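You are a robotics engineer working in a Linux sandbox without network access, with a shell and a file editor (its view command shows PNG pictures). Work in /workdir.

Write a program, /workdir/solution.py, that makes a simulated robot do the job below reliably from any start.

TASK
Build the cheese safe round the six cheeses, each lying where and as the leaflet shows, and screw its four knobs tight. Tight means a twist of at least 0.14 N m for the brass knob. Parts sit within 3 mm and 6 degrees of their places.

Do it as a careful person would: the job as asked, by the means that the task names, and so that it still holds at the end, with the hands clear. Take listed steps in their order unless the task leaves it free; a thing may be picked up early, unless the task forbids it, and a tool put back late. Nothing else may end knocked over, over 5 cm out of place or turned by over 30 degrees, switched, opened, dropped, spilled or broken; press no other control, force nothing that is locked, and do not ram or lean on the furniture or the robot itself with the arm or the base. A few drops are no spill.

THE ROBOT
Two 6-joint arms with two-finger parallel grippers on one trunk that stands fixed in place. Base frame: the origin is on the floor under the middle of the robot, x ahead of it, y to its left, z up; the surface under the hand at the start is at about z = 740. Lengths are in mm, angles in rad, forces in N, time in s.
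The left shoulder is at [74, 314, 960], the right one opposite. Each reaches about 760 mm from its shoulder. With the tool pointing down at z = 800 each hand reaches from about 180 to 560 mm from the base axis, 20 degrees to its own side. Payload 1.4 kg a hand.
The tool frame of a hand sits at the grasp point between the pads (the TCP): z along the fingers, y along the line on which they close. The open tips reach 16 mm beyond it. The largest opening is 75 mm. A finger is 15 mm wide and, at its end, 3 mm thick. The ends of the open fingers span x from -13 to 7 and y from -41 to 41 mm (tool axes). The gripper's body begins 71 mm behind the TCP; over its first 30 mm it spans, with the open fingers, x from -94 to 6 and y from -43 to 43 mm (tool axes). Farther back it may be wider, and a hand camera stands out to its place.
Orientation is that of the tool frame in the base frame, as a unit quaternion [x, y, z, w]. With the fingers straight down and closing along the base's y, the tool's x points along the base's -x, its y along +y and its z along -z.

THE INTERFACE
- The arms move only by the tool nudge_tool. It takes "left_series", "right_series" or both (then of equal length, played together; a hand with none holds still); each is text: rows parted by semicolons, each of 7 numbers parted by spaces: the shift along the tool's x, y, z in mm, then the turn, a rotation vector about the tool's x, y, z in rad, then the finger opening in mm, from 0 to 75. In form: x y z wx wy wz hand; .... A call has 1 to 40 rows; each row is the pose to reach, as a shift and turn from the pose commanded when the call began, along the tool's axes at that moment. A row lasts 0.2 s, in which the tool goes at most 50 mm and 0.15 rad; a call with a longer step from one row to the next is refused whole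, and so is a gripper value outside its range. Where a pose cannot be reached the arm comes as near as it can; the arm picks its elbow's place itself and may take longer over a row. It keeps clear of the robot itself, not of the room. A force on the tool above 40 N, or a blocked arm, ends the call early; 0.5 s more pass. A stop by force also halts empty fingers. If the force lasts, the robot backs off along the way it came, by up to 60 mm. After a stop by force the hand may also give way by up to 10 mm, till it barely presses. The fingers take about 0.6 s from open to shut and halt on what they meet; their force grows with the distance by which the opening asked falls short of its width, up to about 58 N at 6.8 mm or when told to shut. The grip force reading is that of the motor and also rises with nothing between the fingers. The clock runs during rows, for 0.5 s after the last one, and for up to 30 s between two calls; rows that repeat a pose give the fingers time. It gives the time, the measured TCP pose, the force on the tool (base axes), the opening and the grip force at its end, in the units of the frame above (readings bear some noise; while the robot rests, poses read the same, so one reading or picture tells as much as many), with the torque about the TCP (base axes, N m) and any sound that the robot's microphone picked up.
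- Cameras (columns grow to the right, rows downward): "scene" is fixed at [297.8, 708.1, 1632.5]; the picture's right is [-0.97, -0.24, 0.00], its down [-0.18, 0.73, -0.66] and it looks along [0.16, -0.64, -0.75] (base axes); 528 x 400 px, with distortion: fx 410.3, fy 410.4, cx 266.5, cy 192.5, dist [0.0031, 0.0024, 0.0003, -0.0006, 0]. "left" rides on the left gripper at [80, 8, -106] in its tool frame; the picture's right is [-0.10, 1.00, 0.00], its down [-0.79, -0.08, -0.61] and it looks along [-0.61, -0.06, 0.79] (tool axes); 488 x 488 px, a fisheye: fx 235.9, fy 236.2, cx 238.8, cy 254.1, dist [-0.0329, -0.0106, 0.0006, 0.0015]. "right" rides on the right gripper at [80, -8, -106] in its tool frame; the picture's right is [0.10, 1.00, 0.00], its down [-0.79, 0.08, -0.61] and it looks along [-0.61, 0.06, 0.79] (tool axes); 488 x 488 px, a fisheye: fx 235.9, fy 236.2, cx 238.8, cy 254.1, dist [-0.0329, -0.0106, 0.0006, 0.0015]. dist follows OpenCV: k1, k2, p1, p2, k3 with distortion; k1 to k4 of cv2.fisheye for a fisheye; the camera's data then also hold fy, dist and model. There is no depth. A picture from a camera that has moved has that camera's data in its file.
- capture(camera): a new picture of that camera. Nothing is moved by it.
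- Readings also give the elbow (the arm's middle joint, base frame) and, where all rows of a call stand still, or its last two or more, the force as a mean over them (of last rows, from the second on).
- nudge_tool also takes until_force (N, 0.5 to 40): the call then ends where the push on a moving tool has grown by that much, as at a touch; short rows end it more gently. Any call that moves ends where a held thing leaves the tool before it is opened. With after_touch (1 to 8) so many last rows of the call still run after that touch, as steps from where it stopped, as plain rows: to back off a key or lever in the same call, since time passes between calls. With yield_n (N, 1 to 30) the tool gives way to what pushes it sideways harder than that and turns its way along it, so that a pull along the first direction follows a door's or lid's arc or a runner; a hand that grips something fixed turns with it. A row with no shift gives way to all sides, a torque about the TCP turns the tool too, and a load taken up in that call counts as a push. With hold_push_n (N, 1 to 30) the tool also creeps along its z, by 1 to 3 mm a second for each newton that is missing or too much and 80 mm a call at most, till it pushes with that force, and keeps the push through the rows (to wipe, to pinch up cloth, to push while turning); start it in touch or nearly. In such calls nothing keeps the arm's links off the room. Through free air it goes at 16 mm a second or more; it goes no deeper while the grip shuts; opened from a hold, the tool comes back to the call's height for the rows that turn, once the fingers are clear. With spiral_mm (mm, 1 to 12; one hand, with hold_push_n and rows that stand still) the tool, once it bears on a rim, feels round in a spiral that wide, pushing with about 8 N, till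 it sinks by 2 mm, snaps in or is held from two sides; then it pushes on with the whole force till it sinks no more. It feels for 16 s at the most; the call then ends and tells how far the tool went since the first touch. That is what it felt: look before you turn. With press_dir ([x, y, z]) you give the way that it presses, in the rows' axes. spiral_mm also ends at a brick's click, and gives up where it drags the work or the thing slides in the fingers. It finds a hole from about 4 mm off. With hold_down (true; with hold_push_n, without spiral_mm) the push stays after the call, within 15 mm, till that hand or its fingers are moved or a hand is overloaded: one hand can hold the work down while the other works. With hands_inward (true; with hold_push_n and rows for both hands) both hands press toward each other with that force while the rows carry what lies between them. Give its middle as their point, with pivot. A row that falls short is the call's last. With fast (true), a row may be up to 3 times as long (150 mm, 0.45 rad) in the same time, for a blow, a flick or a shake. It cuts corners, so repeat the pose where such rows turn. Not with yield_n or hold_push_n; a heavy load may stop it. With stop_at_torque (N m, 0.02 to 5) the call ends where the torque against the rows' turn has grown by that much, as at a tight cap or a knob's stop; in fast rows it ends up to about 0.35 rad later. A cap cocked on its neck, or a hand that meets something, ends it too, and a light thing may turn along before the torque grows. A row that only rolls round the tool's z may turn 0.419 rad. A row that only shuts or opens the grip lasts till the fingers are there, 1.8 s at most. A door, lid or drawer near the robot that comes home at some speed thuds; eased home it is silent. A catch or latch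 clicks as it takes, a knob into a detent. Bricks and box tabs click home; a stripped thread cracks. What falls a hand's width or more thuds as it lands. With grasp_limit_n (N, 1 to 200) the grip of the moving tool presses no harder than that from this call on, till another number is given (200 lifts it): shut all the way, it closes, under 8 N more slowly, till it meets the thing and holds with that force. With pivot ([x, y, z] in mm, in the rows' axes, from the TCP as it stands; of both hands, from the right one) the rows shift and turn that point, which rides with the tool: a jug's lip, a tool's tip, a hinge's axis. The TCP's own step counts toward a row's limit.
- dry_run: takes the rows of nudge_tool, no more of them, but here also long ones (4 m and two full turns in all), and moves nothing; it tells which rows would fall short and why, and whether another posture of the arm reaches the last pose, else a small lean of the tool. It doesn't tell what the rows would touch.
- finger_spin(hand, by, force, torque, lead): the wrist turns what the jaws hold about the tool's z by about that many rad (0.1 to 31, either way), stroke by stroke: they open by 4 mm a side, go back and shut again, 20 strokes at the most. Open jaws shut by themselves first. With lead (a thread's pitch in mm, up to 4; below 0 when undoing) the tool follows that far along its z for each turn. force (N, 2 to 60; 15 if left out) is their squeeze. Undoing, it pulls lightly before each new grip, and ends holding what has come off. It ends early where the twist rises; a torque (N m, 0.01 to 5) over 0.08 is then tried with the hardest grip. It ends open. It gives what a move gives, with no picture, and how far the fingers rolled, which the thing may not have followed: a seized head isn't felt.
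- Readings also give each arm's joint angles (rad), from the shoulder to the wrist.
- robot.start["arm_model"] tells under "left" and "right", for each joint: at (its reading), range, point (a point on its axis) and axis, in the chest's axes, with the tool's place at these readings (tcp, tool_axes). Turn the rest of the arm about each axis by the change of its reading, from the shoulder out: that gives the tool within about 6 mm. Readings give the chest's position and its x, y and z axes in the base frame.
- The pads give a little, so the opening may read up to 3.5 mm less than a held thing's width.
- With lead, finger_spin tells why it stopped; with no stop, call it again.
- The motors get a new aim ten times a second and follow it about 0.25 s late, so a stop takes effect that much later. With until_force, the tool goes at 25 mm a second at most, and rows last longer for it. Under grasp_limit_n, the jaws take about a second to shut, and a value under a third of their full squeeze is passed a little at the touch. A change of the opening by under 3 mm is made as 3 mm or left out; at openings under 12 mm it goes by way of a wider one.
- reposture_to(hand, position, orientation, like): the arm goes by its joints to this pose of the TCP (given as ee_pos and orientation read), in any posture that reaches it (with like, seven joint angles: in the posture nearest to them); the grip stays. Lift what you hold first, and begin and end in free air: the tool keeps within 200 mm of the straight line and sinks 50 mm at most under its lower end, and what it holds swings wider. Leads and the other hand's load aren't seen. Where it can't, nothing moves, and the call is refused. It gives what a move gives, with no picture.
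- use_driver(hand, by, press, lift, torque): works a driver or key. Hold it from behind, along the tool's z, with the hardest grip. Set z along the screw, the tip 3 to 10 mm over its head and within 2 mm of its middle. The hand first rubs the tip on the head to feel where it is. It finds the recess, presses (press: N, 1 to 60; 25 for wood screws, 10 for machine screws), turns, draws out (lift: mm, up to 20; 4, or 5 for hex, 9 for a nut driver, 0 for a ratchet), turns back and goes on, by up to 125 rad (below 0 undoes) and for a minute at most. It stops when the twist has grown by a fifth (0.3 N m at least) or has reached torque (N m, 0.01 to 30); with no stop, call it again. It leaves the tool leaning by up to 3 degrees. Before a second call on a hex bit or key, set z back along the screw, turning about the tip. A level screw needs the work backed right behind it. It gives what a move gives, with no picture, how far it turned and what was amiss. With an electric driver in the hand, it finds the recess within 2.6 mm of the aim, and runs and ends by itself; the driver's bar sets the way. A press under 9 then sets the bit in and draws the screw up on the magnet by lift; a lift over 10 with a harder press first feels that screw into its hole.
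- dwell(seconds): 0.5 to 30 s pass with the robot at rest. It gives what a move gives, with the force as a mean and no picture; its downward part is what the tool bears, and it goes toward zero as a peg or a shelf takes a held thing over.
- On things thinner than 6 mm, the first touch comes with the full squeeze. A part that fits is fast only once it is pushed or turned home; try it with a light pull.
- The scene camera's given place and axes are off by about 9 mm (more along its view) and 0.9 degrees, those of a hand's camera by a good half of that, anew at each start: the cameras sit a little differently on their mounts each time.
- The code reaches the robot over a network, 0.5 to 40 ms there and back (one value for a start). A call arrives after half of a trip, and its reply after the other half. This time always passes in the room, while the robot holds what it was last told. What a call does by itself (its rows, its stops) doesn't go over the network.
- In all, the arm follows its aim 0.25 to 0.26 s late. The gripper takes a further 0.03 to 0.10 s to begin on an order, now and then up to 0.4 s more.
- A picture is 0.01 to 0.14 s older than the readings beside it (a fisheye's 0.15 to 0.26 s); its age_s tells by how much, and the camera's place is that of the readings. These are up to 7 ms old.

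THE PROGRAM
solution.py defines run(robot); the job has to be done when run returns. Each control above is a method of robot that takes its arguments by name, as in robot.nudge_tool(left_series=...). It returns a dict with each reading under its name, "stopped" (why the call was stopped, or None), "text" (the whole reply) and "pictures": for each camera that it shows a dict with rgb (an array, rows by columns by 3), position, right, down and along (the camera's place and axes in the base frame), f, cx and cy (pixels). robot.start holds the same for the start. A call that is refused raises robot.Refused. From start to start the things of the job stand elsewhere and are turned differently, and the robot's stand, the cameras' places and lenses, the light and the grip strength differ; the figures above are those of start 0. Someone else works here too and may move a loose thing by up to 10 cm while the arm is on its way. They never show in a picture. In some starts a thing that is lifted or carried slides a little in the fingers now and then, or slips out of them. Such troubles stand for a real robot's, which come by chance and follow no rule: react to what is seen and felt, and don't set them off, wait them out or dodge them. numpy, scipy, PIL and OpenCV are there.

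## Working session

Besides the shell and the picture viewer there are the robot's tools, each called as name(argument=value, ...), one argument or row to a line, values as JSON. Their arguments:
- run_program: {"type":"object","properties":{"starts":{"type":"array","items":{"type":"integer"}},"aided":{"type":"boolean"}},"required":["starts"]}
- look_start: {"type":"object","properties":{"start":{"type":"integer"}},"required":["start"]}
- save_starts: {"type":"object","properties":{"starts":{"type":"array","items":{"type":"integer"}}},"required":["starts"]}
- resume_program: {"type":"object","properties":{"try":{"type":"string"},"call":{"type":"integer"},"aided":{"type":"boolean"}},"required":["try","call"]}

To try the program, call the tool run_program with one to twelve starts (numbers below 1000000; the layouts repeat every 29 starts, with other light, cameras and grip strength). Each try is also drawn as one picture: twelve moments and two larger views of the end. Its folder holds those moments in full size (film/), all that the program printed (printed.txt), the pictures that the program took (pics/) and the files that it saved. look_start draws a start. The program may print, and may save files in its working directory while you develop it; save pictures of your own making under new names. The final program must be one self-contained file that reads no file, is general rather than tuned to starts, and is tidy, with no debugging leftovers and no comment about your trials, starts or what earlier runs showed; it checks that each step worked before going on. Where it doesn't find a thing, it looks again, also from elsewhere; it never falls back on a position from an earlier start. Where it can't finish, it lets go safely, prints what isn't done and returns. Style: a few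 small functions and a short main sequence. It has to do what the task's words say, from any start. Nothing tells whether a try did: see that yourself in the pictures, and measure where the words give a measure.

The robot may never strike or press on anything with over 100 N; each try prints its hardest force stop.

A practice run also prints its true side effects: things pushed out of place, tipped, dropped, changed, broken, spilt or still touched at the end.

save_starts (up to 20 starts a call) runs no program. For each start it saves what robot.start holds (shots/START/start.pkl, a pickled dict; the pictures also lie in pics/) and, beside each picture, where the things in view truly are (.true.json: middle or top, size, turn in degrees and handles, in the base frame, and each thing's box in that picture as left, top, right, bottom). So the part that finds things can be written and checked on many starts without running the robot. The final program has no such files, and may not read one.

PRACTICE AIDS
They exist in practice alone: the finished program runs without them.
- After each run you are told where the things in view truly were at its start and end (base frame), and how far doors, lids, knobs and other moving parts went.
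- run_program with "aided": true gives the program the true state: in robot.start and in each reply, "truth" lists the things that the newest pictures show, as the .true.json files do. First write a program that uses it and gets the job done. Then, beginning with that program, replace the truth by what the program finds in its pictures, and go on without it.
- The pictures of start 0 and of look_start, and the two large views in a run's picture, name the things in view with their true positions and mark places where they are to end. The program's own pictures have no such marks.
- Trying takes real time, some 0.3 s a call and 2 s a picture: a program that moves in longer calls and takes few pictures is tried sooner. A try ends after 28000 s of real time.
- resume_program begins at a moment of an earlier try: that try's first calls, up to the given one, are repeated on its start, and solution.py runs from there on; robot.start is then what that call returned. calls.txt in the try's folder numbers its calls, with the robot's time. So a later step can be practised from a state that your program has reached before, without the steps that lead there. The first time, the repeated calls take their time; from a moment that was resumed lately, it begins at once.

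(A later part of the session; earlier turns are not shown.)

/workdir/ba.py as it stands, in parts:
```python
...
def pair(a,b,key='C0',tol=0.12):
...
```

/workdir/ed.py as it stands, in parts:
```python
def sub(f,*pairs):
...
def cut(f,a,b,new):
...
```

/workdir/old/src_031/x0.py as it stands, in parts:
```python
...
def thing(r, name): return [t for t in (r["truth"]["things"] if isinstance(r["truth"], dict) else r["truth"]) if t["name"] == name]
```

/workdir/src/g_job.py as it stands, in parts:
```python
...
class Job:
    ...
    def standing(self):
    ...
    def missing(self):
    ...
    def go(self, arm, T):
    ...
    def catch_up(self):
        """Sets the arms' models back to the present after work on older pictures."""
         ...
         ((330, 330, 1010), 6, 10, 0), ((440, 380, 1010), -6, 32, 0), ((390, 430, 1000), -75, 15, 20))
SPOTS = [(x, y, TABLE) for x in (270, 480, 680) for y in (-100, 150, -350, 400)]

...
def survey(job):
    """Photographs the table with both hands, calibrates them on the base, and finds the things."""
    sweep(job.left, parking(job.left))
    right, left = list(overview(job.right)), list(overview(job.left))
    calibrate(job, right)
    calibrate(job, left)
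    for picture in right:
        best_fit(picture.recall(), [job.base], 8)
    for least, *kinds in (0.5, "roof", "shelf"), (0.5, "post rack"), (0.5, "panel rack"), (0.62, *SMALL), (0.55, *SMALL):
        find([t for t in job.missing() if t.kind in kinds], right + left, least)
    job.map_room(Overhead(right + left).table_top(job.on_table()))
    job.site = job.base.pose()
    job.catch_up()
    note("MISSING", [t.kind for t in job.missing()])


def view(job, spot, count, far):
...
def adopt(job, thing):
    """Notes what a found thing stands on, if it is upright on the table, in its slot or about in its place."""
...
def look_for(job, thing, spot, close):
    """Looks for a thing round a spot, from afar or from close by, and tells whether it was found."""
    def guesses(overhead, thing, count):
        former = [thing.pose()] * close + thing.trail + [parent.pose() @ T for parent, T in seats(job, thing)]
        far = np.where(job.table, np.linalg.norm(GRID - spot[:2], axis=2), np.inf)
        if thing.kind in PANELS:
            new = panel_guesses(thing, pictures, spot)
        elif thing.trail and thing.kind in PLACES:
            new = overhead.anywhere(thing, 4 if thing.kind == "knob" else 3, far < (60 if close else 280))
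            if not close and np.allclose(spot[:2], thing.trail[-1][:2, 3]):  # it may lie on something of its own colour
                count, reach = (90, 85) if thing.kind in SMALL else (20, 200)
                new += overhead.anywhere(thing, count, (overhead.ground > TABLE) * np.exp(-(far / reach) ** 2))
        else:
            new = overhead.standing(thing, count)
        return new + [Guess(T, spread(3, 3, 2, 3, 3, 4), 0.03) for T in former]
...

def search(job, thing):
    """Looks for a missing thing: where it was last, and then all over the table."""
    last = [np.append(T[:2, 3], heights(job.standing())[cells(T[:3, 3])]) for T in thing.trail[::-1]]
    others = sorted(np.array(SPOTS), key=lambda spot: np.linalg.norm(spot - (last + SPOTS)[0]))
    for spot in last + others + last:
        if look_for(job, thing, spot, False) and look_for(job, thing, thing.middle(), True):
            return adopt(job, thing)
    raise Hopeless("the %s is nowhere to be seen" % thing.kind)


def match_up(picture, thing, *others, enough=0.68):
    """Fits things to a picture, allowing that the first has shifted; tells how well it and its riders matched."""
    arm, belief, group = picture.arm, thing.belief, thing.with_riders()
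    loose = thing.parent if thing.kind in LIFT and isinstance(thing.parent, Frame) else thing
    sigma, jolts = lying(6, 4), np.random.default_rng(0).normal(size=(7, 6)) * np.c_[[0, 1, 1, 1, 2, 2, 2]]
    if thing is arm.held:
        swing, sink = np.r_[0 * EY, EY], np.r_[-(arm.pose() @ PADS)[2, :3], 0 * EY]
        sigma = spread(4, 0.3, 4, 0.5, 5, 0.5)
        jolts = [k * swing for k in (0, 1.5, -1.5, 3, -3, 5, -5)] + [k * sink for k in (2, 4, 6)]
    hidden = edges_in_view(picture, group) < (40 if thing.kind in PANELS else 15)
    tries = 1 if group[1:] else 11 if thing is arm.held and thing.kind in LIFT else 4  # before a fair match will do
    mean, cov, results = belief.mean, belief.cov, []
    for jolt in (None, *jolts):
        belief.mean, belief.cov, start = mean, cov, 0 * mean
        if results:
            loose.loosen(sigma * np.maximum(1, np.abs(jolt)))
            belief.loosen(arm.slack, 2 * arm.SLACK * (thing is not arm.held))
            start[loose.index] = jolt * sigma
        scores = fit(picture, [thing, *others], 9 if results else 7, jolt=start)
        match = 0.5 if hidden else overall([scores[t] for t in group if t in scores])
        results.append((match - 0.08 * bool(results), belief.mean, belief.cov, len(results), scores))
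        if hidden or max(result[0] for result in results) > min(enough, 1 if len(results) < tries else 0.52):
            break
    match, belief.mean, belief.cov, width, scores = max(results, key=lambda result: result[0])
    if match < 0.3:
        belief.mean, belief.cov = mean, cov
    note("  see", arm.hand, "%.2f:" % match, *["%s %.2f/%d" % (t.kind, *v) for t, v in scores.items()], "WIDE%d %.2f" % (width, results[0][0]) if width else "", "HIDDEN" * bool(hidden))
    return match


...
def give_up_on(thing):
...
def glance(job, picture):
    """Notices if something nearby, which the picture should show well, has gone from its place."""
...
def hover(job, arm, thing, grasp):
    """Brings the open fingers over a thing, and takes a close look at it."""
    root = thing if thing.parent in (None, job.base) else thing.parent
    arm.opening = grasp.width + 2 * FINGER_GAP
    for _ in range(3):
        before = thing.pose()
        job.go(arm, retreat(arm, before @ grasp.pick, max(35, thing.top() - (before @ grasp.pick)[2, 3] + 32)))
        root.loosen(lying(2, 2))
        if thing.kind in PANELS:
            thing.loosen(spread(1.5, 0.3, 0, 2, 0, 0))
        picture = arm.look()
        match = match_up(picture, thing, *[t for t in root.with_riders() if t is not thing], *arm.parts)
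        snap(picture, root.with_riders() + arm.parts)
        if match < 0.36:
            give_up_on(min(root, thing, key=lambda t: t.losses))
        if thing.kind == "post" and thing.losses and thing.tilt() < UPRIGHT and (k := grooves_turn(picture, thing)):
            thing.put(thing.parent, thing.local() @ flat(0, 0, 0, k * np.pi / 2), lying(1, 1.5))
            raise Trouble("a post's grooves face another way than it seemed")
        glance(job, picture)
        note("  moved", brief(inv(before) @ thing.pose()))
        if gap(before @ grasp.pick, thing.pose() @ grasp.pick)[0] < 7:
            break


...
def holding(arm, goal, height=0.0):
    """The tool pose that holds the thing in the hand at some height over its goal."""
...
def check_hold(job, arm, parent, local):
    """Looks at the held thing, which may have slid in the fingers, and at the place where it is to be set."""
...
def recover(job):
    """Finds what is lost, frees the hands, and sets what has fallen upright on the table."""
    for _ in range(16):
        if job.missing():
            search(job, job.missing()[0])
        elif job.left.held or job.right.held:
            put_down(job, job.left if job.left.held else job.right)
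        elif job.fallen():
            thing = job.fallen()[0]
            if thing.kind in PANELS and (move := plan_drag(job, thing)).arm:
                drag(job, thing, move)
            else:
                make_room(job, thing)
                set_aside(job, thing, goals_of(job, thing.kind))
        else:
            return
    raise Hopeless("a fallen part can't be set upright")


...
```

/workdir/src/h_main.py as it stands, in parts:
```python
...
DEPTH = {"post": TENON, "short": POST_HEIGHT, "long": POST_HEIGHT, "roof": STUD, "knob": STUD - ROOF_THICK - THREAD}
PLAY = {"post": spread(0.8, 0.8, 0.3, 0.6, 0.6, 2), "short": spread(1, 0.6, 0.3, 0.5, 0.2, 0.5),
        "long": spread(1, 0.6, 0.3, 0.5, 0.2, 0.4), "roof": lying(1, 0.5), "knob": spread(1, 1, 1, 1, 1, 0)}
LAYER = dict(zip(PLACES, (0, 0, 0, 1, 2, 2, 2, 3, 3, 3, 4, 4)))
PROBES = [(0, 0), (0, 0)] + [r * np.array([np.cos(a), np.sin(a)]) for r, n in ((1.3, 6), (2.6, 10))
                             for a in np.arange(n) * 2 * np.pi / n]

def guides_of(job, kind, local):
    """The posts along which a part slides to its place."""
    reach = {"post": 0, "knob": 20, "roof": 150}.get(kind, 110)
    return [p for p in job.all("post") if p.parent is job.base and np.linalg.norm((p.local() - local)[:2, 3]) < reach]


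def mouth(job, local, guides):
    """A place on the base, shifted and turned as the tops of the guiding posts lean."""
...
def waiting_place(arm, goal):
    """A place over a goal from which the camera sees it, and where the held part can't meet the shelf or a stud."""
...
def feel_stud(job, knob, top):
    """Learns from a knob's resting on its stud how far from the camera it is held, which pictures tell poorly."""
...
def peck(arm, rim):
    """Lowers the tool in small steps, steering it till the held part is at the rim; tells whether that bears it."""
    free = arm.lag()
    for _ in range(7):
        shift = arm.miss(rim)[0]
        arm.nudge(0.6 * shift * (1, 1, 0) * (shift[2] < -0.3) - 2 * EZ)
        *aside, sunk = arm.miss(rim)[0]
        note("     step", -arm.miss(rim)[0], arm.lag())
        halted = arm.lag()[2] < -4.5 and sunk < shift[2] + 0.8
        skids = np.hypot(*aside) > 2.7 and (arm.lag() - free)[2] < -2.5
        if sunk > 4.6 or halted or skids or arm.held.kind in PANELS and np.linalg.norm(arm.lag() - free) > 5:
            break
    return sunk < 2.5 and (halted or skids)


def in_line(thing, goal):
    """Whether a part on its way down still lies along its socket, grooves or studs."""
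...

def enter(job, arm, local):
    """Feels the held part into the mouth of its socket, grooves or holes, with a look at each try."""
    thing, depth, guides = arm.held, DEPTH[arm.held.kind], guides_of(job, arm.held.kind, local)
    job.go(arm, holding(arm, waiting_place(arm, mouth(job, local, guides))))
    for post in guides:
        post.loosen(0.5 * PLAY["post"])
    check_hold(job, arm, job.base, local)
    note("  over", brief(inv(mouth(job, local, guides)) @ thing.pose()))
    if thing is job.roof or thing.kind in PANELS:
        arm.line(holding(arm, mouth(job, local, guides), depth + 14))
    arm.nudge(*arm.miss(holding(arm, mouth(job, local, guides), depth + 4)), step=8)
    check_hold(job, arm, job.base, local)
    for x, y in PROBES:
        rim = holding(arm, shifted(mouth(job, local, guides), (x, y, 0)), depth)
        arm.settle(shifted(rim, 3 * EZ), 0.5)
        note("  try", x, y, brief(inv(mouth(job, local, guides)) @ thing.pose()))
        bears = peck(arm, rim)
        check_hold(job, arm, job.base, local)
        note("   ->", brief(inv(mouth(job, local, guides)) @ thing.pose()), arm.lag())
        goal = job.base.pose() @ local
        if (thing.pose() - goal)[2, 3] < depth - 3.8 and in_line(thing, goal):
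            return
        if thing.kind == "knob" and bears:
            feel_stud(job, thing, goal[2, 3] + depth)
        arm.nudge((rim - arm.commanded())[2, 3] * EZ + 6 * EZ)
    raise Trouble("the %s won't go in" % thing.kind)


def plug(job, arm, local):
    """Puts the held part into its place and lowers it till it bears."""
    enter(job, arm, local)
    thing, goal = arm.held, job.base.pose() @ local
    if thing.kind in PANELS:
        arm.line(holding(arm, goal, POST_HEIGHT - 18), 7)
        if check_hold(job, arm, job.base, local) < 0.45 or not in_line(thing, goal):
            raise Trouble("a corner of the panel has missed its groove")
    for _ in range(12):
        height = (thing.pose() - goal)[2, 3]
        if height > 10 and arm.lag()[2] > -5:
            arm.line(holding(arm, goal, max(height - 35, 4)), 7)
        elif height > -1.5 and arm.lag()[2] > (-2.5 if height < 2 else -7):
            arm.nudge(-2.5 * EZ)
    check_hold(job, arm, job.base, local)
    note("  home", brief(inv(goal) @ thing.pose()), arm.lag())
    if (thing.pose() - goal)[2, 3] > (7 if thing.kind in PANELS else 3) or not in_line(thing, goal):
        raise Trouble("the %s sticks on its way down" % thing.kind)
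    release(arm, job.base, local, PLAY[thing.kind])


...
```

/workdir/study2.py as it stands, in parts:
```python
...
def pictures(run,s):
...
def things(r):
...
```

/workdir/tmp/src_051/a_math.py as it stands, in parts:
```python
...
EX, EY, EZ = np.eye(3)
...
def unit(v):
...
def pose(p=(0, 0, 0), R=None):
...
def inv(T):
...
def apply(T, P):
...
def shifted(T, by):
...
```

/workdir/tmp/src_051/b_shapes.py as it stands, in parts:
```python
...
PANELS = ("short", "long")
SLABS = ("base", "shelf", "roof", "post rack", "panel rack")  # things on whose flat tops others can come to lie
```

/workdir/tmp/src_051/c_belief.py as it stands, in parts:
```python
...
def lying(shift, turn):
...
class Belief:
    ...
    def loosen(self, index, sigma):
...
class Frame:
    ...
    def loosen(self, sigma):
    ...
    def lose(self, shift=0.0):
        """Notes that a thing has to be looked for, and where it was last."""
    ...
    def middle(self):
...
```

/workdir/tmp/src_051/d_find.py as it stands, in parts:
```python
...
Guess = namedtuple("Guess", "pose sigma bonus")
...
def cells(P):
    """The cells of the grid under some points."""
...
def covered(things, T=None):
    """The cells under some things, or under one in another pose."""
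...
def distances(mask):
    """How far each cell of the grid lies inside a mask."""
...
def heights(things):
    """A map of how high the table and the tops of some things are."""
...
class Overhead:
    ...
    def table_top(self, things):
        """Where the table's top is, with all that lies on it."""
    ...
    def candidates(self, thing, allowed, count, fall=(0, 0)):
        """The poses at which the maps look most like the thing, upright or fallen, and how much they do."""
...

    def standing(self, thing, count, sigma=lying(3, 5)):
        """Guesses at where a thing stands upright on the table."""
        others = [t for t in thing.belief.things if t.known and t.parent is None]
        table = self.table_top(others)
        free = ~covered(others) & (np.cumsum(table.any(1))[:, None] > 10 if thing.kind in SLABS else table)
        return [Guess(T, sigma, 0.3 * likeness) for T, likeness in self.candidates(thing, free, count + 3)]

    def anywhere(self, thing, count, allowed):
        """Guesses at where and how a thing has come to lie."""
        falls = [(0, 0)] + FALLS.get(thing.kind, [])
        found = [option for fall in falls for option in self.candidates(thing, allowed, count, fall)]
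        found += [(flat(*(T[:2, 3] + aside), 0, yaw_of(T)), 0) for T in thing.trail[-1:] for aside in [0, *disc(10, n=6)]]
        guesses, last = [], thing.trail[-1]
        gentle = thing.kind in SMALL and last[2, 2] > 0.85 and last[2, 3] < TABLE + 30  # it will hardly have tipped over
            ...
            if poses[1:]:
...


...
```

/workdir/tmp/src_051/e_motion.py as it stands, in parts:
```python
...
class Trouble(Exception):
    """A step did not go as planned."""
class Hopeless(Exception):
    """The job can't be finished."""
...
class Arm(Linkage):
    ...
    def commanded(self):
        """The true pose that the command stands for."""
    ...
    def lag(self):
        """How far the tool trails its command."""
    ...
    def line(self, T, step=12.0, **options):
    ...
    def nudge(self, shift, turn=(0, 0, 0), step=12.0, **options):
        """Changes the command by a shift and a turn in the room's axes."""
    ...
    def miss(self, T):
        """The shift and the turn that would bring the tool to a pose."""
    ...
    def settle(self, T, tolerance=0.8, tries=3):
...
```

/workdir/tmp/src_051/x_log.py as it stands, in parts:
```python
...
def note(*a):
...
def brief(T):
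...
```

```bash
cd /workdir && cat src/e_motion.py && cat ed.py go.sh build.sh src/x2.py src/x6.py
```

```text
# ---------------------------------------------------------------- moving the arms

class Trouble(Exception):
    """A step did not go as planned."""


class Hopeless(Exception):
    """The job can't be finished."""


def eased(n):
    t = np.arange(1, n + 1) / n
    return t - np.sin(2 * np.pi * t) / (4 * np.pi)


def play(moves, rest=1, **options):
    """Sends a row for each commanded pose of one or both arms; tells whether the torque asked for ended them."""
    moves = {arm: np.array([*aims] + [aims[-1]] * rest) for arm, aims in moves.items()}
    first = next(iter(moves))
    for k in range(0, len(moves[first]), 40):
        for arm, aims in moves.items():
            rows = np.round([(*D[:3, 3], *rotvec(D[:3, :3]), arm.opening) for D in inv(arm.aim) @ aims[k:k + 40]], 5)
            options[arm.hand + "_series"] = "; ".join(" ".join("%.5f" % v for v in row) for row in rows)
        reply = first.robot.nudge_tool(**options)
        for arm in first.belief.arms:
            arm.read(reply)
        stopped = reply["stopped"] or ("out of reach" in reply["text"] and "a pose was out of reach")
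        for arm, aims in moves.items():
            arm.aim, arm.overrun = aims[k:k + 40][-1], np.zeros(3)
            if stopped:
                arm.aim_anew()
                row = np.linalg.norm((aims - arm.aim)[:, :3, 3], axis=1).argmin()
                arm.overrun = (arm.aim - aims[max(row - 2, 0)])[:3, 3]  # how far it went after what made it stop
        if stopped and "torque" in stopped:
            return True
        if stopped:
            first.blocked += [] if "left the tool" in stopped else [moves[first][-1]]
            raise Trouble(stopped)
    return False


class Arm(Linkage):
    """One arm. Poses given to it are true poses in the room; `aim` is the command, in the terms of its readings."""

    def __init__(self, robot, belief, hand):
        self.robot, self.hand, self.side, self.opening = robot, hand, SIDE[hand], 75.0
        self.aim, self.reply, self.blocked = self.as_read(robot.start), robot.start, []
        self.held, self.held_width, self.overrun = None, 0.0, np.zeros(3)
        mount = inv(self.aim) @ self.camera_of(robot.start["pictures"][hand])
        super().__init__(belief, self.side, ik(self.side, self.aim), mount)

    @staticmethod
    def camera_of(data):
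        return pose(data["position"], np.column_stack([data["right"], data["down"], data["along"]]))

    def as_read(self, reply):
        return pose(reply[self.hand + "_ee_pos"], fk(self.side, np.delete(reply[self.hand + "_joint angles"], 2))[:3, :3])

    def read(self, reply):
        self.reply = reply
        self.set_reading(ik(self.side, self.as_read(reply)), reply[self.hand + "_width"])

    def aim_anew(self):
        """Makes the present pose the command, which a stop has left a little unsure."""
        self.aim = fk(self.side, self.q)
        try:
            self.read(self.robot.reposture_to(
                hand=self.hand, position=self.aim[:3, 3].tolist(), like=self.reply[self.hand + "_joint angles"],
                orientation=Rotation.from_matrix(self.aim[:3, :3]).as_quat().tolist()))
            note("  aim anew", self.hand, brief(inv(self.aim) @ fk(self.side, self.q)), self.reply["text"].split("\n")[-1])
        except self.robot.Refused as refusal:
            print("The %s arm keeps its command: %s" % (self.hand, refusal))

    def reach(self, T):
        """How far one or many poses lie inside the arm's limits and clear of the robot's chest."""
        wrist = np.maximum(T[..., :3, :] @ (*WRIST, 1) - (130, np.inf, 900), 0)
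        x, T = self.belief.mean, inv(self.foot.pose()) @ T
        true = ik(self.side, T)
        q = true - x[self.offset] - capped(true - ik(self.side, shifted(T, -x[self.trim])))
        return np.min([leeway(true) + 0.02, leeway(q), 2 * (1.2 - q[..., 0]), np.linalg.norm(wrist, axis=-1) / 100 - 1.05], 0)

    def joints_for(self, T):
        q = true = ik(self.side, inv(self.foot.pose()) @ T)
        for _ in range(6):
            q = true - self.error(np.maximum(q, (-9, -9, FORE_BEND + 0.05, -9, -9, -9)))[0]
        return q

    def aim_for(self, T, push=(0, 0, 0)):
        """The command that holds the tool at a pose while it pushes with some force."""
        q = self.joints_for(T)
        return fk(self.side, q + push @ motions(*self.links_at(q))[:3] / 1000 / STIFFNESS)

    def commanded(self):
        """The true pose that the command stands for."""
        return self.links_at(ik(self.side, self.aim))[2]

    def lag(self):
        """How far the tool trails its command."""
        return (self.commanded() - self.pose())[:3, 3]

    def check_lag(self):
        if np.linalg.norm(self.lag()) > 12:
            self.blocked.append(self.commanded())
            raise Trouble("something is in the way of the %s hand" % self.hand)

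    def has_dropped(self):
        return self.held is not None and self.width < 0.6 * self.held_width

    def follow(self, path, speed=1.0, **options):
        """Goes smoothly along a path of closely spaced joint angles."""
        poses = [fk(self.side, q) for q in path]
        steps = np.column_stack([[*map(gap, poses, poses[1:])], np.abs(np.diff(path, axis=0))]) / ((45,) + (0.14,) * 7)
        rows = np.cumsum([0, *steps.max(1)])
        times = eased(int(1.5 * rows[-1] / speed) + 2) * rows[-1]
        path = np.transpose([np.interp(times, rows, v) for v in path.T])
        return play({self: [fk(self.side, q) for q in path]}, fast=speed > 1, **options)

    def glide(self, aim, step=12.0, **options):
        """Changes the command along a straight line, by about `step` mm a row."""
        d, a = gap(self.aim, aim)
        return play({self: [between(self.aim, aim, t) for t in eased(int(max(d / step, a / 0.08)) + 2)]}, **options)

    def line(self, T, step=12.0, **options):
        return self.glide(self.aim_for(T), step, **options)

    def nudge(self, shift, turn=(0, 0, 0), step=12.0, **options):
        """Changes the command by a shift and a turn in the room's axes."""
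        T = self.commanded()
        return self.line(pose(T[:3, 3] + shift, rot(turn) @ T[:3, :3]), step, **options)

    def miss(self, T):
        """The shift and the turn that would bring the tool to a pose."""
        here = self.pose()
        return T[:3, 3] - here[:3, 3], rotvec(T[:3, :3] @ here[:3, :3].T)

    def settle(self, T, tolerance=0.8, tries=3):
        for _ in range(tries):
            shift, turn = self.miss(T)
            if np.hypot(np.linalg.norm(shift), 70 * np.linalg.norm(turn)) < tolerance:
                break
            self.check_lag()
            self.nudge(0.7 * shift, 0.7 * turn)

    def sink(self, press):
        """Lowers the tool in small steps till it bears on something, with its command so many mm beyond."""
        free = self.lag()[2]
        for _ in range(24):
            if self.lag()[2] > min(free, 0) - press:
                self.nudge(-1.5 * EZ)
                note("  touch", self.pose()[:3, 3], self.lag())

    def open(self, width):
        self.opening = float(np.clip(width, 0, 75))
        play({self: [self.aim]}, rest=0)

    def grip(self, force):
        self.opening = 0.0
        play({self: [self.aim]}, rest=1, grasp_limit_n=force)

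    def look(self):
        data = self.robot.capture(camera=self.hand)["pictures"][self.hand]
        self.set_reading(ik(self.side, self.camera_of(data) @ inv(self.mount)), self.width)
        return Picture(data, self)
def sub(f,*pairs):
    f='/workdir/src/'+[x for x in __import__('os').listdir('/workdir/src') if x.startswith(f)][0]; s=open(f).read()
    for a,b in zip(pairs[::2],pairs[1::2]):
        assert a in s,(f,a); s=s.replace(a,b)
    open(f,'w').write(s)
def cut(f,a,b,new):
    f='/workdir/src/'+[x for x in __import__('os').listdir('/workdir/src') if x.startswith(f)][0]; s=open(f).read()
    i=s.index(a); j=s.index(b,i) if b else len(s); open(f,'w').write(s[:i]+new+s[j:])
#!/bin/bash
# usage: go.sh experiment [run checkpoint [start]]
cd /workdir; ./build.sh $1 >/dev/null
if [ -n "$2" ]; then d=$(ls -d runs/$(printf %03d $2)_start${4:-*}); echo "{\"load\": \"/workdir/$d/ck_$3.pkl\"}" > tmp/conf.json; echo $d $(grep "CHECKPOINT $3\$" $d/notes.txt); else echo '{}' > tmp/conf.json; fi
#!/bin/bash
# usage: build.sh [experiment file]
cd /workdir
if [ -n "$1" ]; then cat src/[a-h]_*.py src/x_log.py src/$1.py > solution.py; else cat src/[a-h]_*.py > solution.py; fi
python -c "import ast;ast.parse(open('solution.py').read())"; wc -l solution.py
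def experiment(robot, job):
    stage = json.load(open("/workdir/tmp/conf.json")).get("load", "ck_none.pkl").split("ck_")[-1][:-4]
    if job is None:
        job = Job(robot); survey(job); checkpoint(job, "survey")
    for arm in job.arms:
        arm.robot = robot; arm.reply = robot.start if stage != "none" else arm.reply
    try:
        if stage in ("none", "survey", "cleared"):
            bring_base(job); checkpoint(job, "based")
        build(job)
        finish(job)
        note("ALL DONE")
    except Hopeless as trouble:
        note("NOT DONE", trouble); checkpoint(job, "failed")
    stand_clear(job)
    for t in job.things:
        if t.parent is job.base: note("final", t.kind, brief(t.local()))
def experiment(robot, job):
    stage = json.load(open("/workdir/tmp/conf.json")).get("load", "ck_none.pkl").split("ck_")[-1][:-4]
    if job is None:
        job = Job(robot); survey(job); checkpoint(job, "survey")
    for arm in job.arms:
        arm.robot = robot; arm.reply = robot.start if stage != "none" else arm.reply
    try:
        if stage in ("none", "survey", "cleared"):
            bring_base(job); checkpoint(job, "based")
        build(job)
        checkpoint(job, "built"); persist(job, turn_rack) and persist(job, turn_rack)
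        note("ALL DONE")
    except Hopeless as trouble:
        note("NOT DONE", trouble); checkpoint(job, "failed")
    stand_clear(job)
    for t in job.things:
        if t.parent is job.base: note("final", t.kind, brief(t.local()))
```

```bash
cd /workdir && grep -n "\.table\b" src/*.py | cut -c1-170; cat rp.py | head -60; ls runs/053_start159 | head -30
```

```text
src/c_belief.py:17:        self.things, self.arms, self.table = [], [], np.all(np.abs(GRID - (470, -50)) < (340, 600), 2)
src/c_belief.py:214:    on_table = belief.table[cells(eye + depth[:, None] * rays)]
src/g_job.py:30:        self.table = self.fixed = self.site = self.rack_home = None
src/g_job.py:54:        self.table = self.belief.table = table
src/g_job.py:172:        far = np.where(job.table, np.linalg.norm(GRID - spot[:2], axis=2), np.inf)
src/g_job.py:321:    room = np.minimum(distances(job.table) - 5, distances(~taken))
src/h_main.py:48:    spare = np.minimum(distances(job.table) - 5, room - 15)
src/h_main.py:594:    if job.table is not None:
src/x7.py:12:        room = np.minimum(room_for(job, thing), distances(job.table))
src/x_log.py:40:    job.map_room(job.table)
"""Replay helpers: pictures and readings of a run"""
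from dev import *
import study2
class Replay:
    def __init__(s,run,start,name):
        s.job=ck(run,name,start); s.L={r['n']:r for r in log(run,start)}; s.P={r['n']:(last,f) for r,last,f in study2.pictures(run,start)}
    def at(s,n):
        while 'left_width' not in s.L[n]: n-=1
        for a in s.job.arms: a.read(s.L[n])
    def pic(s,n):
        last,f=s.P[n]; arm=s.job.left if 'left' in os.path.basename(f) else s.job.right
        s.at(n); return take(arm,study2.load(f),last[arm.hand+'_width'])
    def truth(s,n,name): return [t for t in study2.things(s.L[n]) if name in t['name']]
calls.txt
ck_failed.pkl
ck_look100.pkl
ck_look105.pkl
ck_look115.pkl
ck_look120.pkl
ck_look130.pkl
ck_look135.pkl
ck_look146.pkl
ck_look150.pkl
ck_look155.pkl
ck_look165.pkl
ck_look169.pkl
ck_look180.pkl
ck_look185.pkl
ck_look31.pkl
ck_look41.pkl
ck_look45.pkl
ck_look55.pkl
ck_look60.pkl
ck_look71.pkl
ck_look75.pkl
ck_look85.pkl
ck_look89.pkl
ck_survey.pkl
film
film.png
log.pkl
notes.txt
pics
```

```bash
cd /workdir && cat tmp/pk3.py; grep -n "MISSING\|SEARCH\|offers" runs/053_start159/notes.txt | cut -c1-260 | head -30
```

```text
import re,sys,glob,numpy as np,pickle
from scipy.spatial.transform import Rotation
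np.set_printoptions(precision=2,suppress=True,linewidth=170)
vec=lambda s:[np.array(x.split(),float) for x in re.findall(r'\[([-\d. e]+)\]',s)]
R2=lambda a:np.array([[np.cos(a),-np.sin(a)],[np.sin(a),np.cos(a)]])
ins=[]
for run in sys.argv[1:]:
  for f in sorted(glob.glob('runs/%03d_start*/notes.txt'%int(run))):
    N=open(f).read().split('\n'); kind=None
    try: L={r['n']:r for r in pickle.load(open(f[:-9]+'log.pkl','rb'))}
    except Exception: continue
    for i,l in enumerate(N):
        b=l[12:].strip()
        if b.startswith('PICK'):
            kind=b.split()[1]; hand=b.split()[3]; tilt=float(b.split()[-1]); gy=vec(b)[1][5]*np.pi/180; tries=[]
        if kind!='knob': continue
        if b.startswith('try'):
            n=int(l[1:5])
            while hand+'_orientation' not in L[n]: n-=1
            M=Rotation.from_quat(L[n][hand+'_orientation']).as_matrix(); az=np.arctan2(-M[1,0],-M[0,0])  # direction camera -> knob
            p=np.array(L[n][hand+'_ee_pos'][:2])-(74,314 if hand=='left' else -314); rad=np.arctan2(p[1],p[0])
            probe=np.array(b.split()[1:3],float); steps=[]
        if b.startswith('step'): steps.append(vec(b))
        if b.startswith('->'):
            S=np.array(steps or [[np.zeros(3)]*2]); k=np.argmax(S[:,0,2]<1.2) if (S[:,0,2]<1.2).any() else -1
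            tries.append((R2(-az)@(probe+S[k,0,:2]), R2(gy-az)@vec(b)[0][:2], vec(b)[0][2]))
        if b.startswith('home') or "won't go" in b and b.startswith('TROUBLE'):
            ins.append((f[5:-10],n,hand,tilt,(az-rad+np.pi)%(2*np.pi)-np.pi,b.startswith('home'),tries)); kind=None
for lo,hi in ((-40,-5),(-5,5),(5,15),(15,25),(25,35),(35,70)):
    I=[x for x in ins if lo<=x[3]<hi]
    if not I: continue
    F=np.array([x[6][-1][1] for x in I if x[5]])
    print(lo,hi,len(I),'tries',sorted(len(x[6]) for x in I)[::-1][:14],'first %.2f'%np.mean([len(x[6])==1 for x in I]),'final uv mean',F.mean(0),'sd',F.std(0))
for x in ins:
    if len(x[6])>3: print(x[0],x[1],x[2][0],round(x[3]),round(x[4]*57.3),x[5],' '.join('%.1f,%.1f'%tuple(t[0]) for t in x[6][-9:]),'=>',x[6][-1][1],'z1',x[6][0][2])
pickle.dump(ins,open('tmp/ins.pkl','wb'))
1:[  27    49]   offers [('base', np.float64(0.89), array([593., -24., 740.]), 0, 82), ('base', np.float64(0.89), array([594., -26., 740.]), 0, 82), ('base', np.float64(0.89), array([592., -23., 740.]), 0, 83), ('base', np.float64(0.48), array([668.,  15., 740
2:[  27    49]   offers [('base', np.float64(0.9), array([594., -45., 740.]), 0, 76), ('base', np.float64(0.91), array([596., -43., 740.]), 0, 76), ('base', np.float64(0.91), array([594., -45., 740.]), 0, 75), ('base', np.float64(0.9), array([594., -44., 740.]
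3:[  27    49]   offers [('roof', np.float64(0.82), array([ 430., -426.,  740.]), 0, 81), ('shelf', np.float64(0.75), array([ 246., -360.,  740.]), 0, 91), ('shelf', np.float64(0.53), array([ 281., -359.,  740.]), 0, 91), ('shelf', np.float64(0.49), array([ 24
4:[  27    49]   offers [('post rack', np.float64(0.72), array([289., 213., 740.]), 0, 85), ('post rack', np.float64(0.72), array([289., 213., 740.]), 0, 85), ('post rack', np.float64(0.72), array([289., 214., 740.]), 0, 85), ('post rack', np.float64(0.72), ar
5:[  27    49]   offers [('panel rack', np.float64(0.81), array([464., 241., 740.]), 0, -96), ('panel rack', np.float64(0.81), array([464., 241., 740.]), 0, -96), ('panel rack', np.float64(0.81), array([465., 241., 740.]), 0, -96), ('panel rack', np.float64(0.
6:[  27    49]   offers []
7:[  27    49]   offers [('knob', np.float64(0.59), array([173., 304., 740.]), 0, 5), ('log', np.float64(0.36), array([ 568., -294.,  740.]), 0, 8), ('knob', np.float64(0.37), array([202.,  19., 740.]), 0, -4), ('knob', np.float64(0.36), array([ 181., -315.,  
8:[  27    49] MISSING ['log']
11:[  31    87]   offers [('log', np.float64(0.45), array([ 573., -273.,  740.]), 0, 97), ('log', np.float64(0.37), array([ 567., -277.,  740.]), 0, 130), ('log', np.float64(0.33), array([761., 132., 740.]), 0, 37), ('log', np.float64(0.32), array([781.,  24.,
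12:[  31    87] SEARCH log [ 270. -100.  740.]  [ 572.6 -272.7  740.     0.     0.    97.3] 0.05
14:[  41   113]   offers [('log', np.float64(0.4), array([ 580., -270.,  739.]), 10, 108), ('log', np.float64(0.15), array([ 284., -606.,  740.]), 0, 83), ('log', np.float64(0.14), array([ 321., -599.,  740.]), 0, 87), ('log', np.float64(0.11), array([ 302., -
15:[  41   113] SEARCH log [ 573. -273.  754.] close
17:[  45   123]   offers [('log', np.float64(0.57), array([ 554., -344.,  740.]), 0, 153), ('log', np.float64(0.42), array([ 563., -291.,  740.]), 0, 155), ('log', np.float64(0.34), array([ 568., -279.,  740.]), 0, 120), ('log', np.float64(0.32), array([ 551.,
18:[  45   123] SEARCH log [ 480. -100.  740.]  [ 554.3 -343.8  740.    -0.    -0.   152.6] 0.01
20:[  55   146]   offers [('log', np.float64(0.47), array([747.,  43., 740.]), 0, 172), ('log', np.float64(0.44), array([742.,   9., 740.]), 0, 4), ('log', np.float64(0.49), array([ 551., -344.,  742.]), 2, 152), ('log', np.float64(0.32), array([748., -17., 74
21:[  55   146] SEARCH log [ 554. -344.  754.] close
23:[  60   161]   offers [('log', np.float64(0.51), array([ 541., -339.,  740.]), 0, 142), ('log', np.float64(0.37), array([ 570., -246.,  740.]), 0, 93), ('log', np.float64(0.34), array([ 557., -261.,  740.]), 0, 17), ('log', np.float64(0.32), array([ 562., -
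24:[  60   161] SEARCH log [270. 150. 740.]  [ 541.3 -338.7  740.1    0.     0.   141.9] 0.02
26:[  71   187]   offers [('log', np.float64(0.38), array([749.,  27., 740.]), 0, 9), ('log', np.float64(0.29), array([750., -10., 740.]), 0, 8), ('log', np.float64(0.34), array([598., -32., 818.]), 4, 84), ('log', np.float64(0.23), array([ 567., -269.,  740.]
27:[  71   187] SEARCH log [ 541. -339.  754.] close
29:[  75   202]   offers [('log', np.float64(0.44), array([ 567., -275.,  740.]), 0, 114), ('log', np.float64(0.39), array([ 543., -336.,  740.]), 0, 157), ('log', np.float64(0.39), array([ 537., -354.,  740.]), 0, 137), ('log', np.float64(0.37), array([ 548.,
30:[  75   202] SEARCH log [ 270. -350.  740.]  [ 566.7 -275.1  740.    -0.    -0.   113.6] 0.02
32:[  85   226]   offers [('log', np.float64(0.36), array([ 570., -272.,  737.]), 1, 109), ('log', np.float64(0.14), array([ 271., -609.,  740.]), 0, 102), ('log', np.float64(0.14), array([ 300., -610.,  740.]), 0, 112), ('log', np.float64(0.12), array([ 318.,
33:[  85   226] SEARCH log [ 567. -275.  754.] close
35:[  89   236]   offers [('log', np.float64(0.36), array([762.,  37., 740.]), 0, 12), ('log', np.float64(0.34), array([760.,  16., 740.]), 0, -2), ('log', np.float64(0.26), array([756., 119., 740.]), 0, 0), ('log', np.float64(0.25), array([755., 138., 740.]),
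36:[  89   236] SEARCH log [480. 150. 740.]  [761.8  36.6 740.    0.1  -0.   11.8] 0.07
38:[ 100   254]   offers [('log', np.float64(0.3), array([814., 281., 740.]), 0, 170), ('log', np.float64(0.3), array([809., 191., 740.]), 0, 172), ('log', np.float64(0.29), array([ 691., -224.,  740.]), 0, 68), ('log', np.float64(0.28), array([809., 150., 740
39:[ 100   254] SEARCH log [762.  37. 754.] close
41:[ 105   268]   offers [('log', np.float64(0.51), array([ 127., -602.,  740.]), 0, -8), ('log', np.float64(0.29), array([ 561., -283.,  740.]), 0, 6), ('log', np.float64(0.21), array([ 178., -675.,  740.]), 0, 64), ('log', np.float64(0.24), array([594., -31.
42:[ 105   268] SEARCH log [ 480. -350.  740.]  [ 126.9 -602.   740.    -0.    -0.    -7.7] 0.02
```

```bash
cd /workdir && cp -r src tmp/src_053 && cat > tmp/e1.py <<'EOF'
import sys; sys.path.insert(0,'/workdir')
from ed import *
cut('d_','    def standing(self, thing, count','    def anywhere(','''    def standing(self, thing, count, sigma=lying(3, 5), table=None):
        """Guesses at where a thing stands upright on the table, or on the given part of it."""
        others = [t for t in thing.belief.things if t.known and t.parent is None]
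        table = self.table_top(others) if table is None else table
        inside = np.cumsum(table.any(1))[:, None] > 10 if thing.kind in SLABS else distances(table) > 15
        found = self.candidates(thing, inside & ~covered(others), count + 3)
        return [Guess(T, sigma, 0.3 * likeness) for T, likeness in found]

''')
sub('g_','new = overhead.standing(thing, count)','new = overhead.standing(thing, count + 3, table=far < (75 if close else 250))',
 'for x in (270, 480, 680) for y','for x in (240, 460, 680) for y',
 '''        if match < 0.36:
            give_up_on(min(root, thing, key=lambda t: t.losses))
''','''        if match < 0.36:
            min(root, thing, key=lambda t: t.losses).lose()
            glance(job, picture)
            raise Trouble("the %s is not where it should be" % thing.kind)
''')
EOF
python tmp/e1.py; grep -n "def lose" -A12 src/c_belief.py; grep -n "def overall" -A6 src/c_belief.py; grep -n "def edges_in_view" -A6 src/c_belief.py; grep -n "losses" src/*.py | cut -c1-160
```

```text
60:    def lose(self, shift=0.0):
61-        """Notes that a thing has to be looked for, and where it was last."""
62-        self.trail, self.losses = self.trail[-1:] + [shifted(self.pose(), shift)], self.losses + 1
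63-        self.put(None, self.pose(), np.zeros(6)).known = False
64-
65-    def local(self):
66-        return self.pivot @ twist(self.belief.mean[self.index]) @ self.rest
67-
68-    def pose(self):
69-        return self.local() if self.parent is None else self.parent.pose() @ self.local()
70-
71-    def middle(self):
72-        return apply(self.pose(), self.shape.middle)
341:def overall(scores):
342-    return sum(match * n for match, n in scores) / (sum(n for _, n in scores) + 3)
343-
344-
345-def best_fit(picture, bodies, tries, enough=0.7):
346-    """Fits from several starting points, drawn from the belief, till one matches well."""
347-    belief, rng, results = picture.arm.belief, np.random.default_rng(0), []
279:def edges_in_view(picture, bodies):
280-    return sum(len(index) for index, _ in visible_edges(picture, bodies).values())
281-
282-
283-def edge_geometry(picture, body, index):
284-    """Where edge points fall in the picture, the edges' normals there, and how they shift with a twist of the body."""
285-    C, T = picture.arm.camera.pose(), body.pose()
src/c_belief.py:49:        self.trail, self.losses = [], 0
src/c_belief.py:62:        self.trail, self.losses = self.trail[-1:] + [shifted(self.pose(), shift)], self.losses + 1
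src/g_job.py:255:        if not thing.losses and np.linalg.norm(thing.middle() - eye) < 330 and edges_in_view(picture, group) > 25:
src/g_job.py:370:            min(root, thing, key=lambda t: t.losses).lose()
src/g_job.py:373:        if thing.kind == "post" and thing.losses and thing.tilt() < UPRIGHT and (k := grooves_turn(picture, thing)):
src/x_log.py:46:    for t in job.things: t.__dict__.setdefault("trail", []); t.__dict__.setdefault("losses", 0)
```

```bash
cd /workdir && cat > tmp/e1.py <<'EOF'
import sys; sys.path.insert(0,'/workdir')
from ed import *
sub('g_','''        if match < 0.36:
            min(root, thing, key=lambda t: t.losses).lose()
            glance(job, picture)
            raise Trouble("the %s is not where it should be" % thing.kind)
''','''        glance(job, picture)
        if match < 0.36:
            give_up_on(min(root, thing, key=lambda t: t.losses))
''','''than it seemed")
        glance(job, picture)
''','''than it seemed")
''',
'''    job.catch_up()
    note("SEARCH"''','''    job.catch_up()
    if pictures and not thing.known:  # something else may have been moved over it
        glance(job, pictures[-1])
    note("SEARCH"''',
'results.append((match - 0.08 * bool(results),','results.append((match - (0.12 if thing is arm.held else 0.08) * bool(results),')
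EOF
python tmp/e1.py; grep -n "def recall" -A8 src/c_belief.py; cat dev.py | head -40; sed -n 25,71p src/x_log.py
```

```text
188:    def recall(self):
189-        """Sets the arms' models as they stood for this picture."""
190-        for arm, reading in zip(self.arm.belief.arms, self.readings):
191-            arm.set_reading(*reading)
192-        return self
193-
194-    def project(self, X):
195-        r = np.hypot(X[..., 0], X[..., 1]) + 1e-9
196-        angle = np.arctan2(r, X[..., 2])
import glob, pickle, json, os, sys, time
from tools import montage
for f in sorted(glob.glob('/workdir/src/[a-h]_*.py')): exec(compile(open(f).read(),f,'exec'))
np.set_printoptions(precision=2,suppress=True,linewidth=170)
def start(s): return pickle.load(open('/workdir/shots/%d/start.pkl'%s,'rb'))
def log(run,s='*'): return pickle.load(open(glob.glob('/workdir/runs/%03d_start%s/log.pkl'%(run,s))[0],'rb'))
def cam_pose(p): return pose(p["position"], np.column_stack([p["right"], p["down"], p["along"]]))
def truth(s):
    T=[]
    for f in glob.glob('/workdir/shots/%d/pics/*.true.json'%(s%29)):
        for t in json.load(open(f))['things']:
            if not any(u['name']==t['name'] and np.linalg.norm(np.subtract(u['centre'],t['centre']))<3 for u in T): T.append(t)
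    return T
def reading(r,h):
    T=fk(SIDE[h],np.delete(r[h+'_joint angles'],2)); T[:3,3]=r[h+'_ee_pos']; return T
def world(r):
    b=Belief(); arms={}
    for h in SIDE:
        T=reading(r,h); arms[h]=Linkage(b,SIDE[h],ik(SIDE[h],T),inv(T)@cam_pose(r['pictures'][h]))
    return b,arms
def take(arm,p,w=75.0):
    arm.set_reading(ik(arm.side,cam_pose(p)@inv(arm.mount)),w); return Picture(p,arm)
def overlay(pic,bodies,scale=3,box=None,found=True):
    im=(255*(pic.raw[...,::-1]/255.)**.75).astype(np.uint8)
    if box is None: box=(0,0,488,488)
    x0,y0,x1,y1=box
    im=cv2.resize(im[y0:y1,x0:x1],None,fx=scale,fy=scale,interpolation=cv2.INTER_CUBIC)
    for b,(i,s) in visible_edges(pic,bodies).items():
        uv,n,J=edge_geometry(pic,b,i); o,w=search_edges(pic,uv,n,s,np.full(len(i),.7))
        for p,ww in zip(uv,w):
            cv2.circle(im,tuple((((p-(x0,y0)+.5)*scale-.5)*16).astype(int)),16 if scale<5 else 24,(0,255,0) if ww>.5 else (0,0,255),-1,cv2.LINE_AA,4)
    return im[::-1,::-1].copy()
def crop(pic,body,bodies=None,size=480):
    uv=pic.project(apply(inv(pic.arm.camera.pose())@body.pose(),body.shape.points)); c=(uv.min(0)+uv.max(0))/2; r=int(min(243,(uv.max(0)-uv.min(0)).max()/2+6))
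    c=np.clip(c,r,488-r).astype(int)
    im=overlay(pic,bodies or [body],size/(2*r),(c[0]-r,c[1]-r,c[0]+r,c[1]+r)); return cv2.resize(im,(size,size))
KIND={'short gauze panel':'short','marble base':'base','wooden roof':'roof','round white cheese':'white','log cheese':'log','slatted shelf':'shelf','heart cheese':'heart','long gauze panel':'long','grooved post':'post','pyramid cheese':'pyramid','round yellow cheese':'yellow','square cheese':'square'}
def true_pose(t):
    k=KIND[t['name']]; return flat(*t['centre'][:2],t['foot_top_z'][0]+(TENON if k=='post' else 0),t['yaw']*DEG)
def from_truth(b,T):
        if isinstance(o, Spy): return "robot"
        if isinstance(o, dict) and "left_ee_pos" in o and "pictures" in o: return "start"
        if isinstance(o, Shape): return "shape:" + next(k for k, v in SHAPES.items() if v is o)
        if isinstance(o, type) and globals().get(o.__name__) is o and o.__module__ == Spy.__module__: return "class:" + o.__name__
class Load(pickle.Unpickler):
    def persistent_load(s, k):
        return Spy.robot if k == "robot" else getattr(Spy.robot, "start", None) if k == "start" else SHAPES[k[6:]] if k.startswith("shape:") else globals()[k[6:]]
def checkpoint(job, name):
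    import gzip; name = name.replace("#", str(Spy.robot.n))
    with gzip.open("ck_%s.pkl" % name, "wb", 1) as f: Dump(f).dump((Spy.robot.n, job))
    note("CHECKPOINT", name)
def restore(path):
    import gzip
    n, job = Load(gzip.open(path, "rb")).load()
    if Spy.robot: Spy.robot.n = n
    job.map_room(job.table)
    for arm in job.arms:
        arm.__dict__.setdefault("blocked", []); arm.__dict__.setdefault("overrun", np.zeros(3)); arm.__dict__.setdefault("held_width", arm.width)
        if not hasattr(arm, "trim"):
            b = job.belief; arm.trim = b.add((1.5, 1.5, 1.5)); i = np.arange(len(b.mean)); f = arm.foot.index.start
            i[f:f + 3], i[arm.trim] = i[arm.trim].copy(), i[f:f + 3].copy(); b.mean, b.cov = b.mean[i], b.cov[np.ix_(i, i)]
    for t in job.things: t.__dict__.setdefault("trail", []); t.__dict__.setdefault("losses", 0)
    if not hasattr(job, "slots"):
        job.rack = job.things[4]; job.site = job.base.pose(); job.rack_home = job.rack.pose()
        job.slots = {t: [(t.parent, t.local())] for t in job.things if t.parent in job.things[3:5]}
        job.unchecked, job.checks, job.askew, job.tight = set(), Counter(), set(), set()
    return job
def snap(picture, bodies):
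    os.makedirs("snaps", exist_ok=True)
    rows = []
    for b, (i, s) in visible_edges(picture, bodies, True).items():
        uv, nrm, J = edge_geometry(picture, b, i); o, w = search_edges(picture, uv, nrm, s, np.full(len(i), .7))
        rows.append((b.kind, uv.astype(np.float32), w.astype(np.float16)))
    pickle.dump((cv2.imencode(".jpg", picture.raw[..., ::-1], [1, 95])[1], rows), open("snaps/%04d.pkl" % Spy.robot.n, "wb"))
def brief(T):
    return np.append(T[:3, 3], rotvec(T[:3, :3]) / DEG).round(1)
def run(robot):
    conf = json.load(open("/workdir/tmp/conf.json"))
    Spy.robot = robot = Spy(robot)
    try:
        job = restore(conf["load"]) if conf.get("load") else None
        experiment(robot, job)
    except Exception:
        import traceback; note(traceback.format_exc())
    finally:
        pickle.dump(robot.log[1:], open("log.pkl", "wb")); note("real time", time.time() - T0, "cpu", time.process_time(), "MB", __import__("resource").getrusage(0).ru_maxrss // 1024)
def print(*a): note("PRINT", *a) if not str(a[0]).startswith("Trouble") else 0
```

```bash
cd /workdir && cat > tmp/e1.py <<'EOF'
import sys; sys.path.insert(0,'/workdir')
from ed import *
cut('g_','def search(job, thing):','def match_up(','''def search(job, things):
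    """Looks for missing things till one is found: where they were last, and then all over the table."""
    tops = heights(job.standing())
    last = [(thing, np.append(T[:2, 3], tops[cells(T[:3, 3])])) for thing in things for T in thing.trail[::-1]]
    others = [(things[0], spot) for spot in np.array(SPOTS)]
    first = (last + others)[0][1]
    for thing, spot in last + sorted(others, key=lambda pair: np.linalg.norm(pair[1] - first)) + last:
        if look_for(job, thing, spot, False) and look_for(job, thing, thing.middle(), True):
            return adopt(job, thing)
    raise Hopeless("the %s is nowhere to be seen" % things[0].kind)


''')
sub('g_','search(job, job.missing()[0])','search(job, job.missing())')
cut('h_','PROBES = ','def guides_of','''PROBES = sorted((1.3 * (i + k * np.exp(1j * np.pi / 3)) for i in range(-3, 4) for k in range(-2, 3)),
                key=lambda shift: np.hypot(shift.real - 0.1, 1.4 * shift.imag))[:15]  # real: toward the camera


''')
sub('h_','''tells whether that bears it."""
    free''','''tells how far the part sank,
    and whether something bears it."""
    free''','    return sunk < 2.5 and (halted or skids)','    return sunk, halted or skids')
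cut('h_','def enter(job','def plug(','''def is_home(thing, goal):
    _, across, height = apply(inv(goal), thing.pose()[:3, 3])
    return height < 7 and abs(across) < 8 if thing.kind in PANELS else height < 3 and in_line(thing, goal)


def approach(job, arm, local, guides):
    """Brings the held part close over the mouth of its place, with a look from farther off and one from there."""
    thing, depth = arm.held, DEPTH[arm.held.kind]
    job.go(arm, holding(arm, waiting_place(arm, mouth(job, local, guides))))
    for post in guides:
        post.loosen(0.5 * PLAY["post"])
    check_hold(job, arm, job.base, local)
    note("  over", brief(inv(mouth(job, local, guides)) @ thing.pose()))
    if thing is job.roof or thing.kind in PANELS:
        arm.line(holding(arm, mouth(job, local, guides), depth + 14))
    arm.nudge(*arm.miss(holding(arm, mouth(job, local, guides), depth + 4)), step=8)
    check_hold(job, arm, job.base, local)


def enter(job, arm, local):
    """Feels the held part into the mouth of its socket, grooves or holes, with a look at each try."""
    thing, depth, guides = arm.held, DEPTH[arm.held.kind], guides_of(job, arm.held.kind, local)
    knob = thing.kind == "knob"
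    approach(job, arm, local, guides)
    for probe in (0j, *PROBES):
        rim = holding(arm, mouth(job, local, guides), depth)
        shift = (probe + 0.4 * knob) * (unit(rim[:2, 0]) @ (1, 1j))
        rim = shifted(rim, (shift.real, shift.imag, 0))
        arm.settle(shifted(rim, 3 * EZ), 0.5)
        note("  try", shift.real, shift.imag, brief(inv(mouth(job, local, guides)) @ thing.pose()))
        sunk, bears = peck(arm, rim)
        if not knob or bears or sunk < 4.6:
            check_hold(job, arm, job.base, local)
        note("   ->", brief(inv(mouth(job, local, guides)) @ thing.pose()), arm.lag())
        goal = job.base.pose() @ local
        if (thing.pose() - goal)[2, 3] < depth - 3.8 and in_line(thing, goal):
            return
        if knob and bears and sunk < 2.5:
            feel_stud(job, thing, goal[2, 3] + depth)
        arm.nudge((rim - arm.commanded())[2, 3] * EZ + 6 * EZ)
        if knob:  # it may have dragged the stud along
            for part in (*guides, job.roof):
                part.loosen(PLAY[part.kind])
            approach(job, arm, local, guides)
    raise Trouble("the %s won't go in" % thing.kind)


''')
sub('h_','''    check_hold(job, arm, job.base, local)
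    note("  home", brief(inv(goal) @ thing.pose()), arm.lag())
    if (thing.pose() - goal)[2, 3] > (7 if thing.kind in PANELS else 3) or not in_line(thing, goal):
''','''    if not is_home(thing, goal):
        check_hold(job, arm, job.base, local)
    note("  home", brief(inv(goal) @ thing.pose()), arm.lag())
    if not is_home(thing, goal):
''')
EOF
python tmp/e1.py; grep -n "^STUD\|^ROOF_THICK\|STUD,\|^FORCE\|^LIFT\|^DROP" src/*.py | cut -c1-200; grep -n "^def route" -A42 src/f_plan.py; grep -n "^def unit" -A3 src/a_math.py
```

```text
src/b_shapes.py:101:POST_HEIGHT, TENON, STUD, PANEL_HEIGHT, ROOF_THICK = 110, 15, 22, 108, 10
src/f_plan.py:5:LIFT = {"post": 24, "short": 21, "long": 21}  # how far a thing has to come straight up as it is taken
src/f_plan.py:6:DROP = {"post": 30, "short": 120, "long": 120, "shelf": 50, "roof": 32, "knob": 22}  # and to go down to its place
src/f_plan.py:7:FORCE = {"post": 40, "short": 25, "long": 25, "shelf": 30, "roof": 45, "knob": 42, **dict.fromkeys(CHEESES, 3.5)}
src/h_main.py:255:DEPTH = {"post": TENON, "short": POST_HEIGHT, "long": POST_HEIGHT, "roof": STUD, "knob": STUD - ROOF_THICK - THREAD}
238:def route(arm, goal, terrain):
239-    """A smooth path in joint space to a pose; it rises over what is in the way."""
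240-    ends, rng = np.array([ik(arm.side, arm.aim), arm.joints_for(goal)]), np.random.default_rng(len(arm.blocked))
241-    t, best = np.linspace(0, 1, 41)[:, None], (0, None)
242-    blend = np.array([1, 5, 10, 10, 5, 1]) * t ** np.arange(6) * (1 - t) ** np.arange(5, -1, -1)
243-    for n in range(80):
244-        vias = []
245-        for q in ends:
246-            T, rise = fk(arm.side, q), min(25 * n, 260) * rng.uniform(0.2, 1)
247-            inward = unit(((60, 300 * arm.side, 0) - T[:3, 3]) * (1, 1, 0))
248-            aside = inward * rng.uniform(-0.1, 0.7) + np.append(rng.normal(0, 0.25, 2), 0) * (n > 10)
249-            via = ik(arm.side, shifted(T, rise * (EZ + aside)))
250-            vias += [np.clip(via, Q_LOW + (0, 0, 0.35, 0, 0, 0), Q_HIGH - 0.03)] * 2
251-        path = blend @ [ends[0], *vias, ends[1]]
252-        best = max(best, (path_room(arm, path, terrain), path), key=lambda option: option[0])
253-        if best[0] > 0.95 - n / 100:
254-            return best[1]
255-    raise Trouble("no free path for the %s arm" % arm.hand)
21:def unit(v):
22-    return v / (np.linalg.norm(v, axis=-1, keepdims=True) + 1e-12)
23-
24-
```

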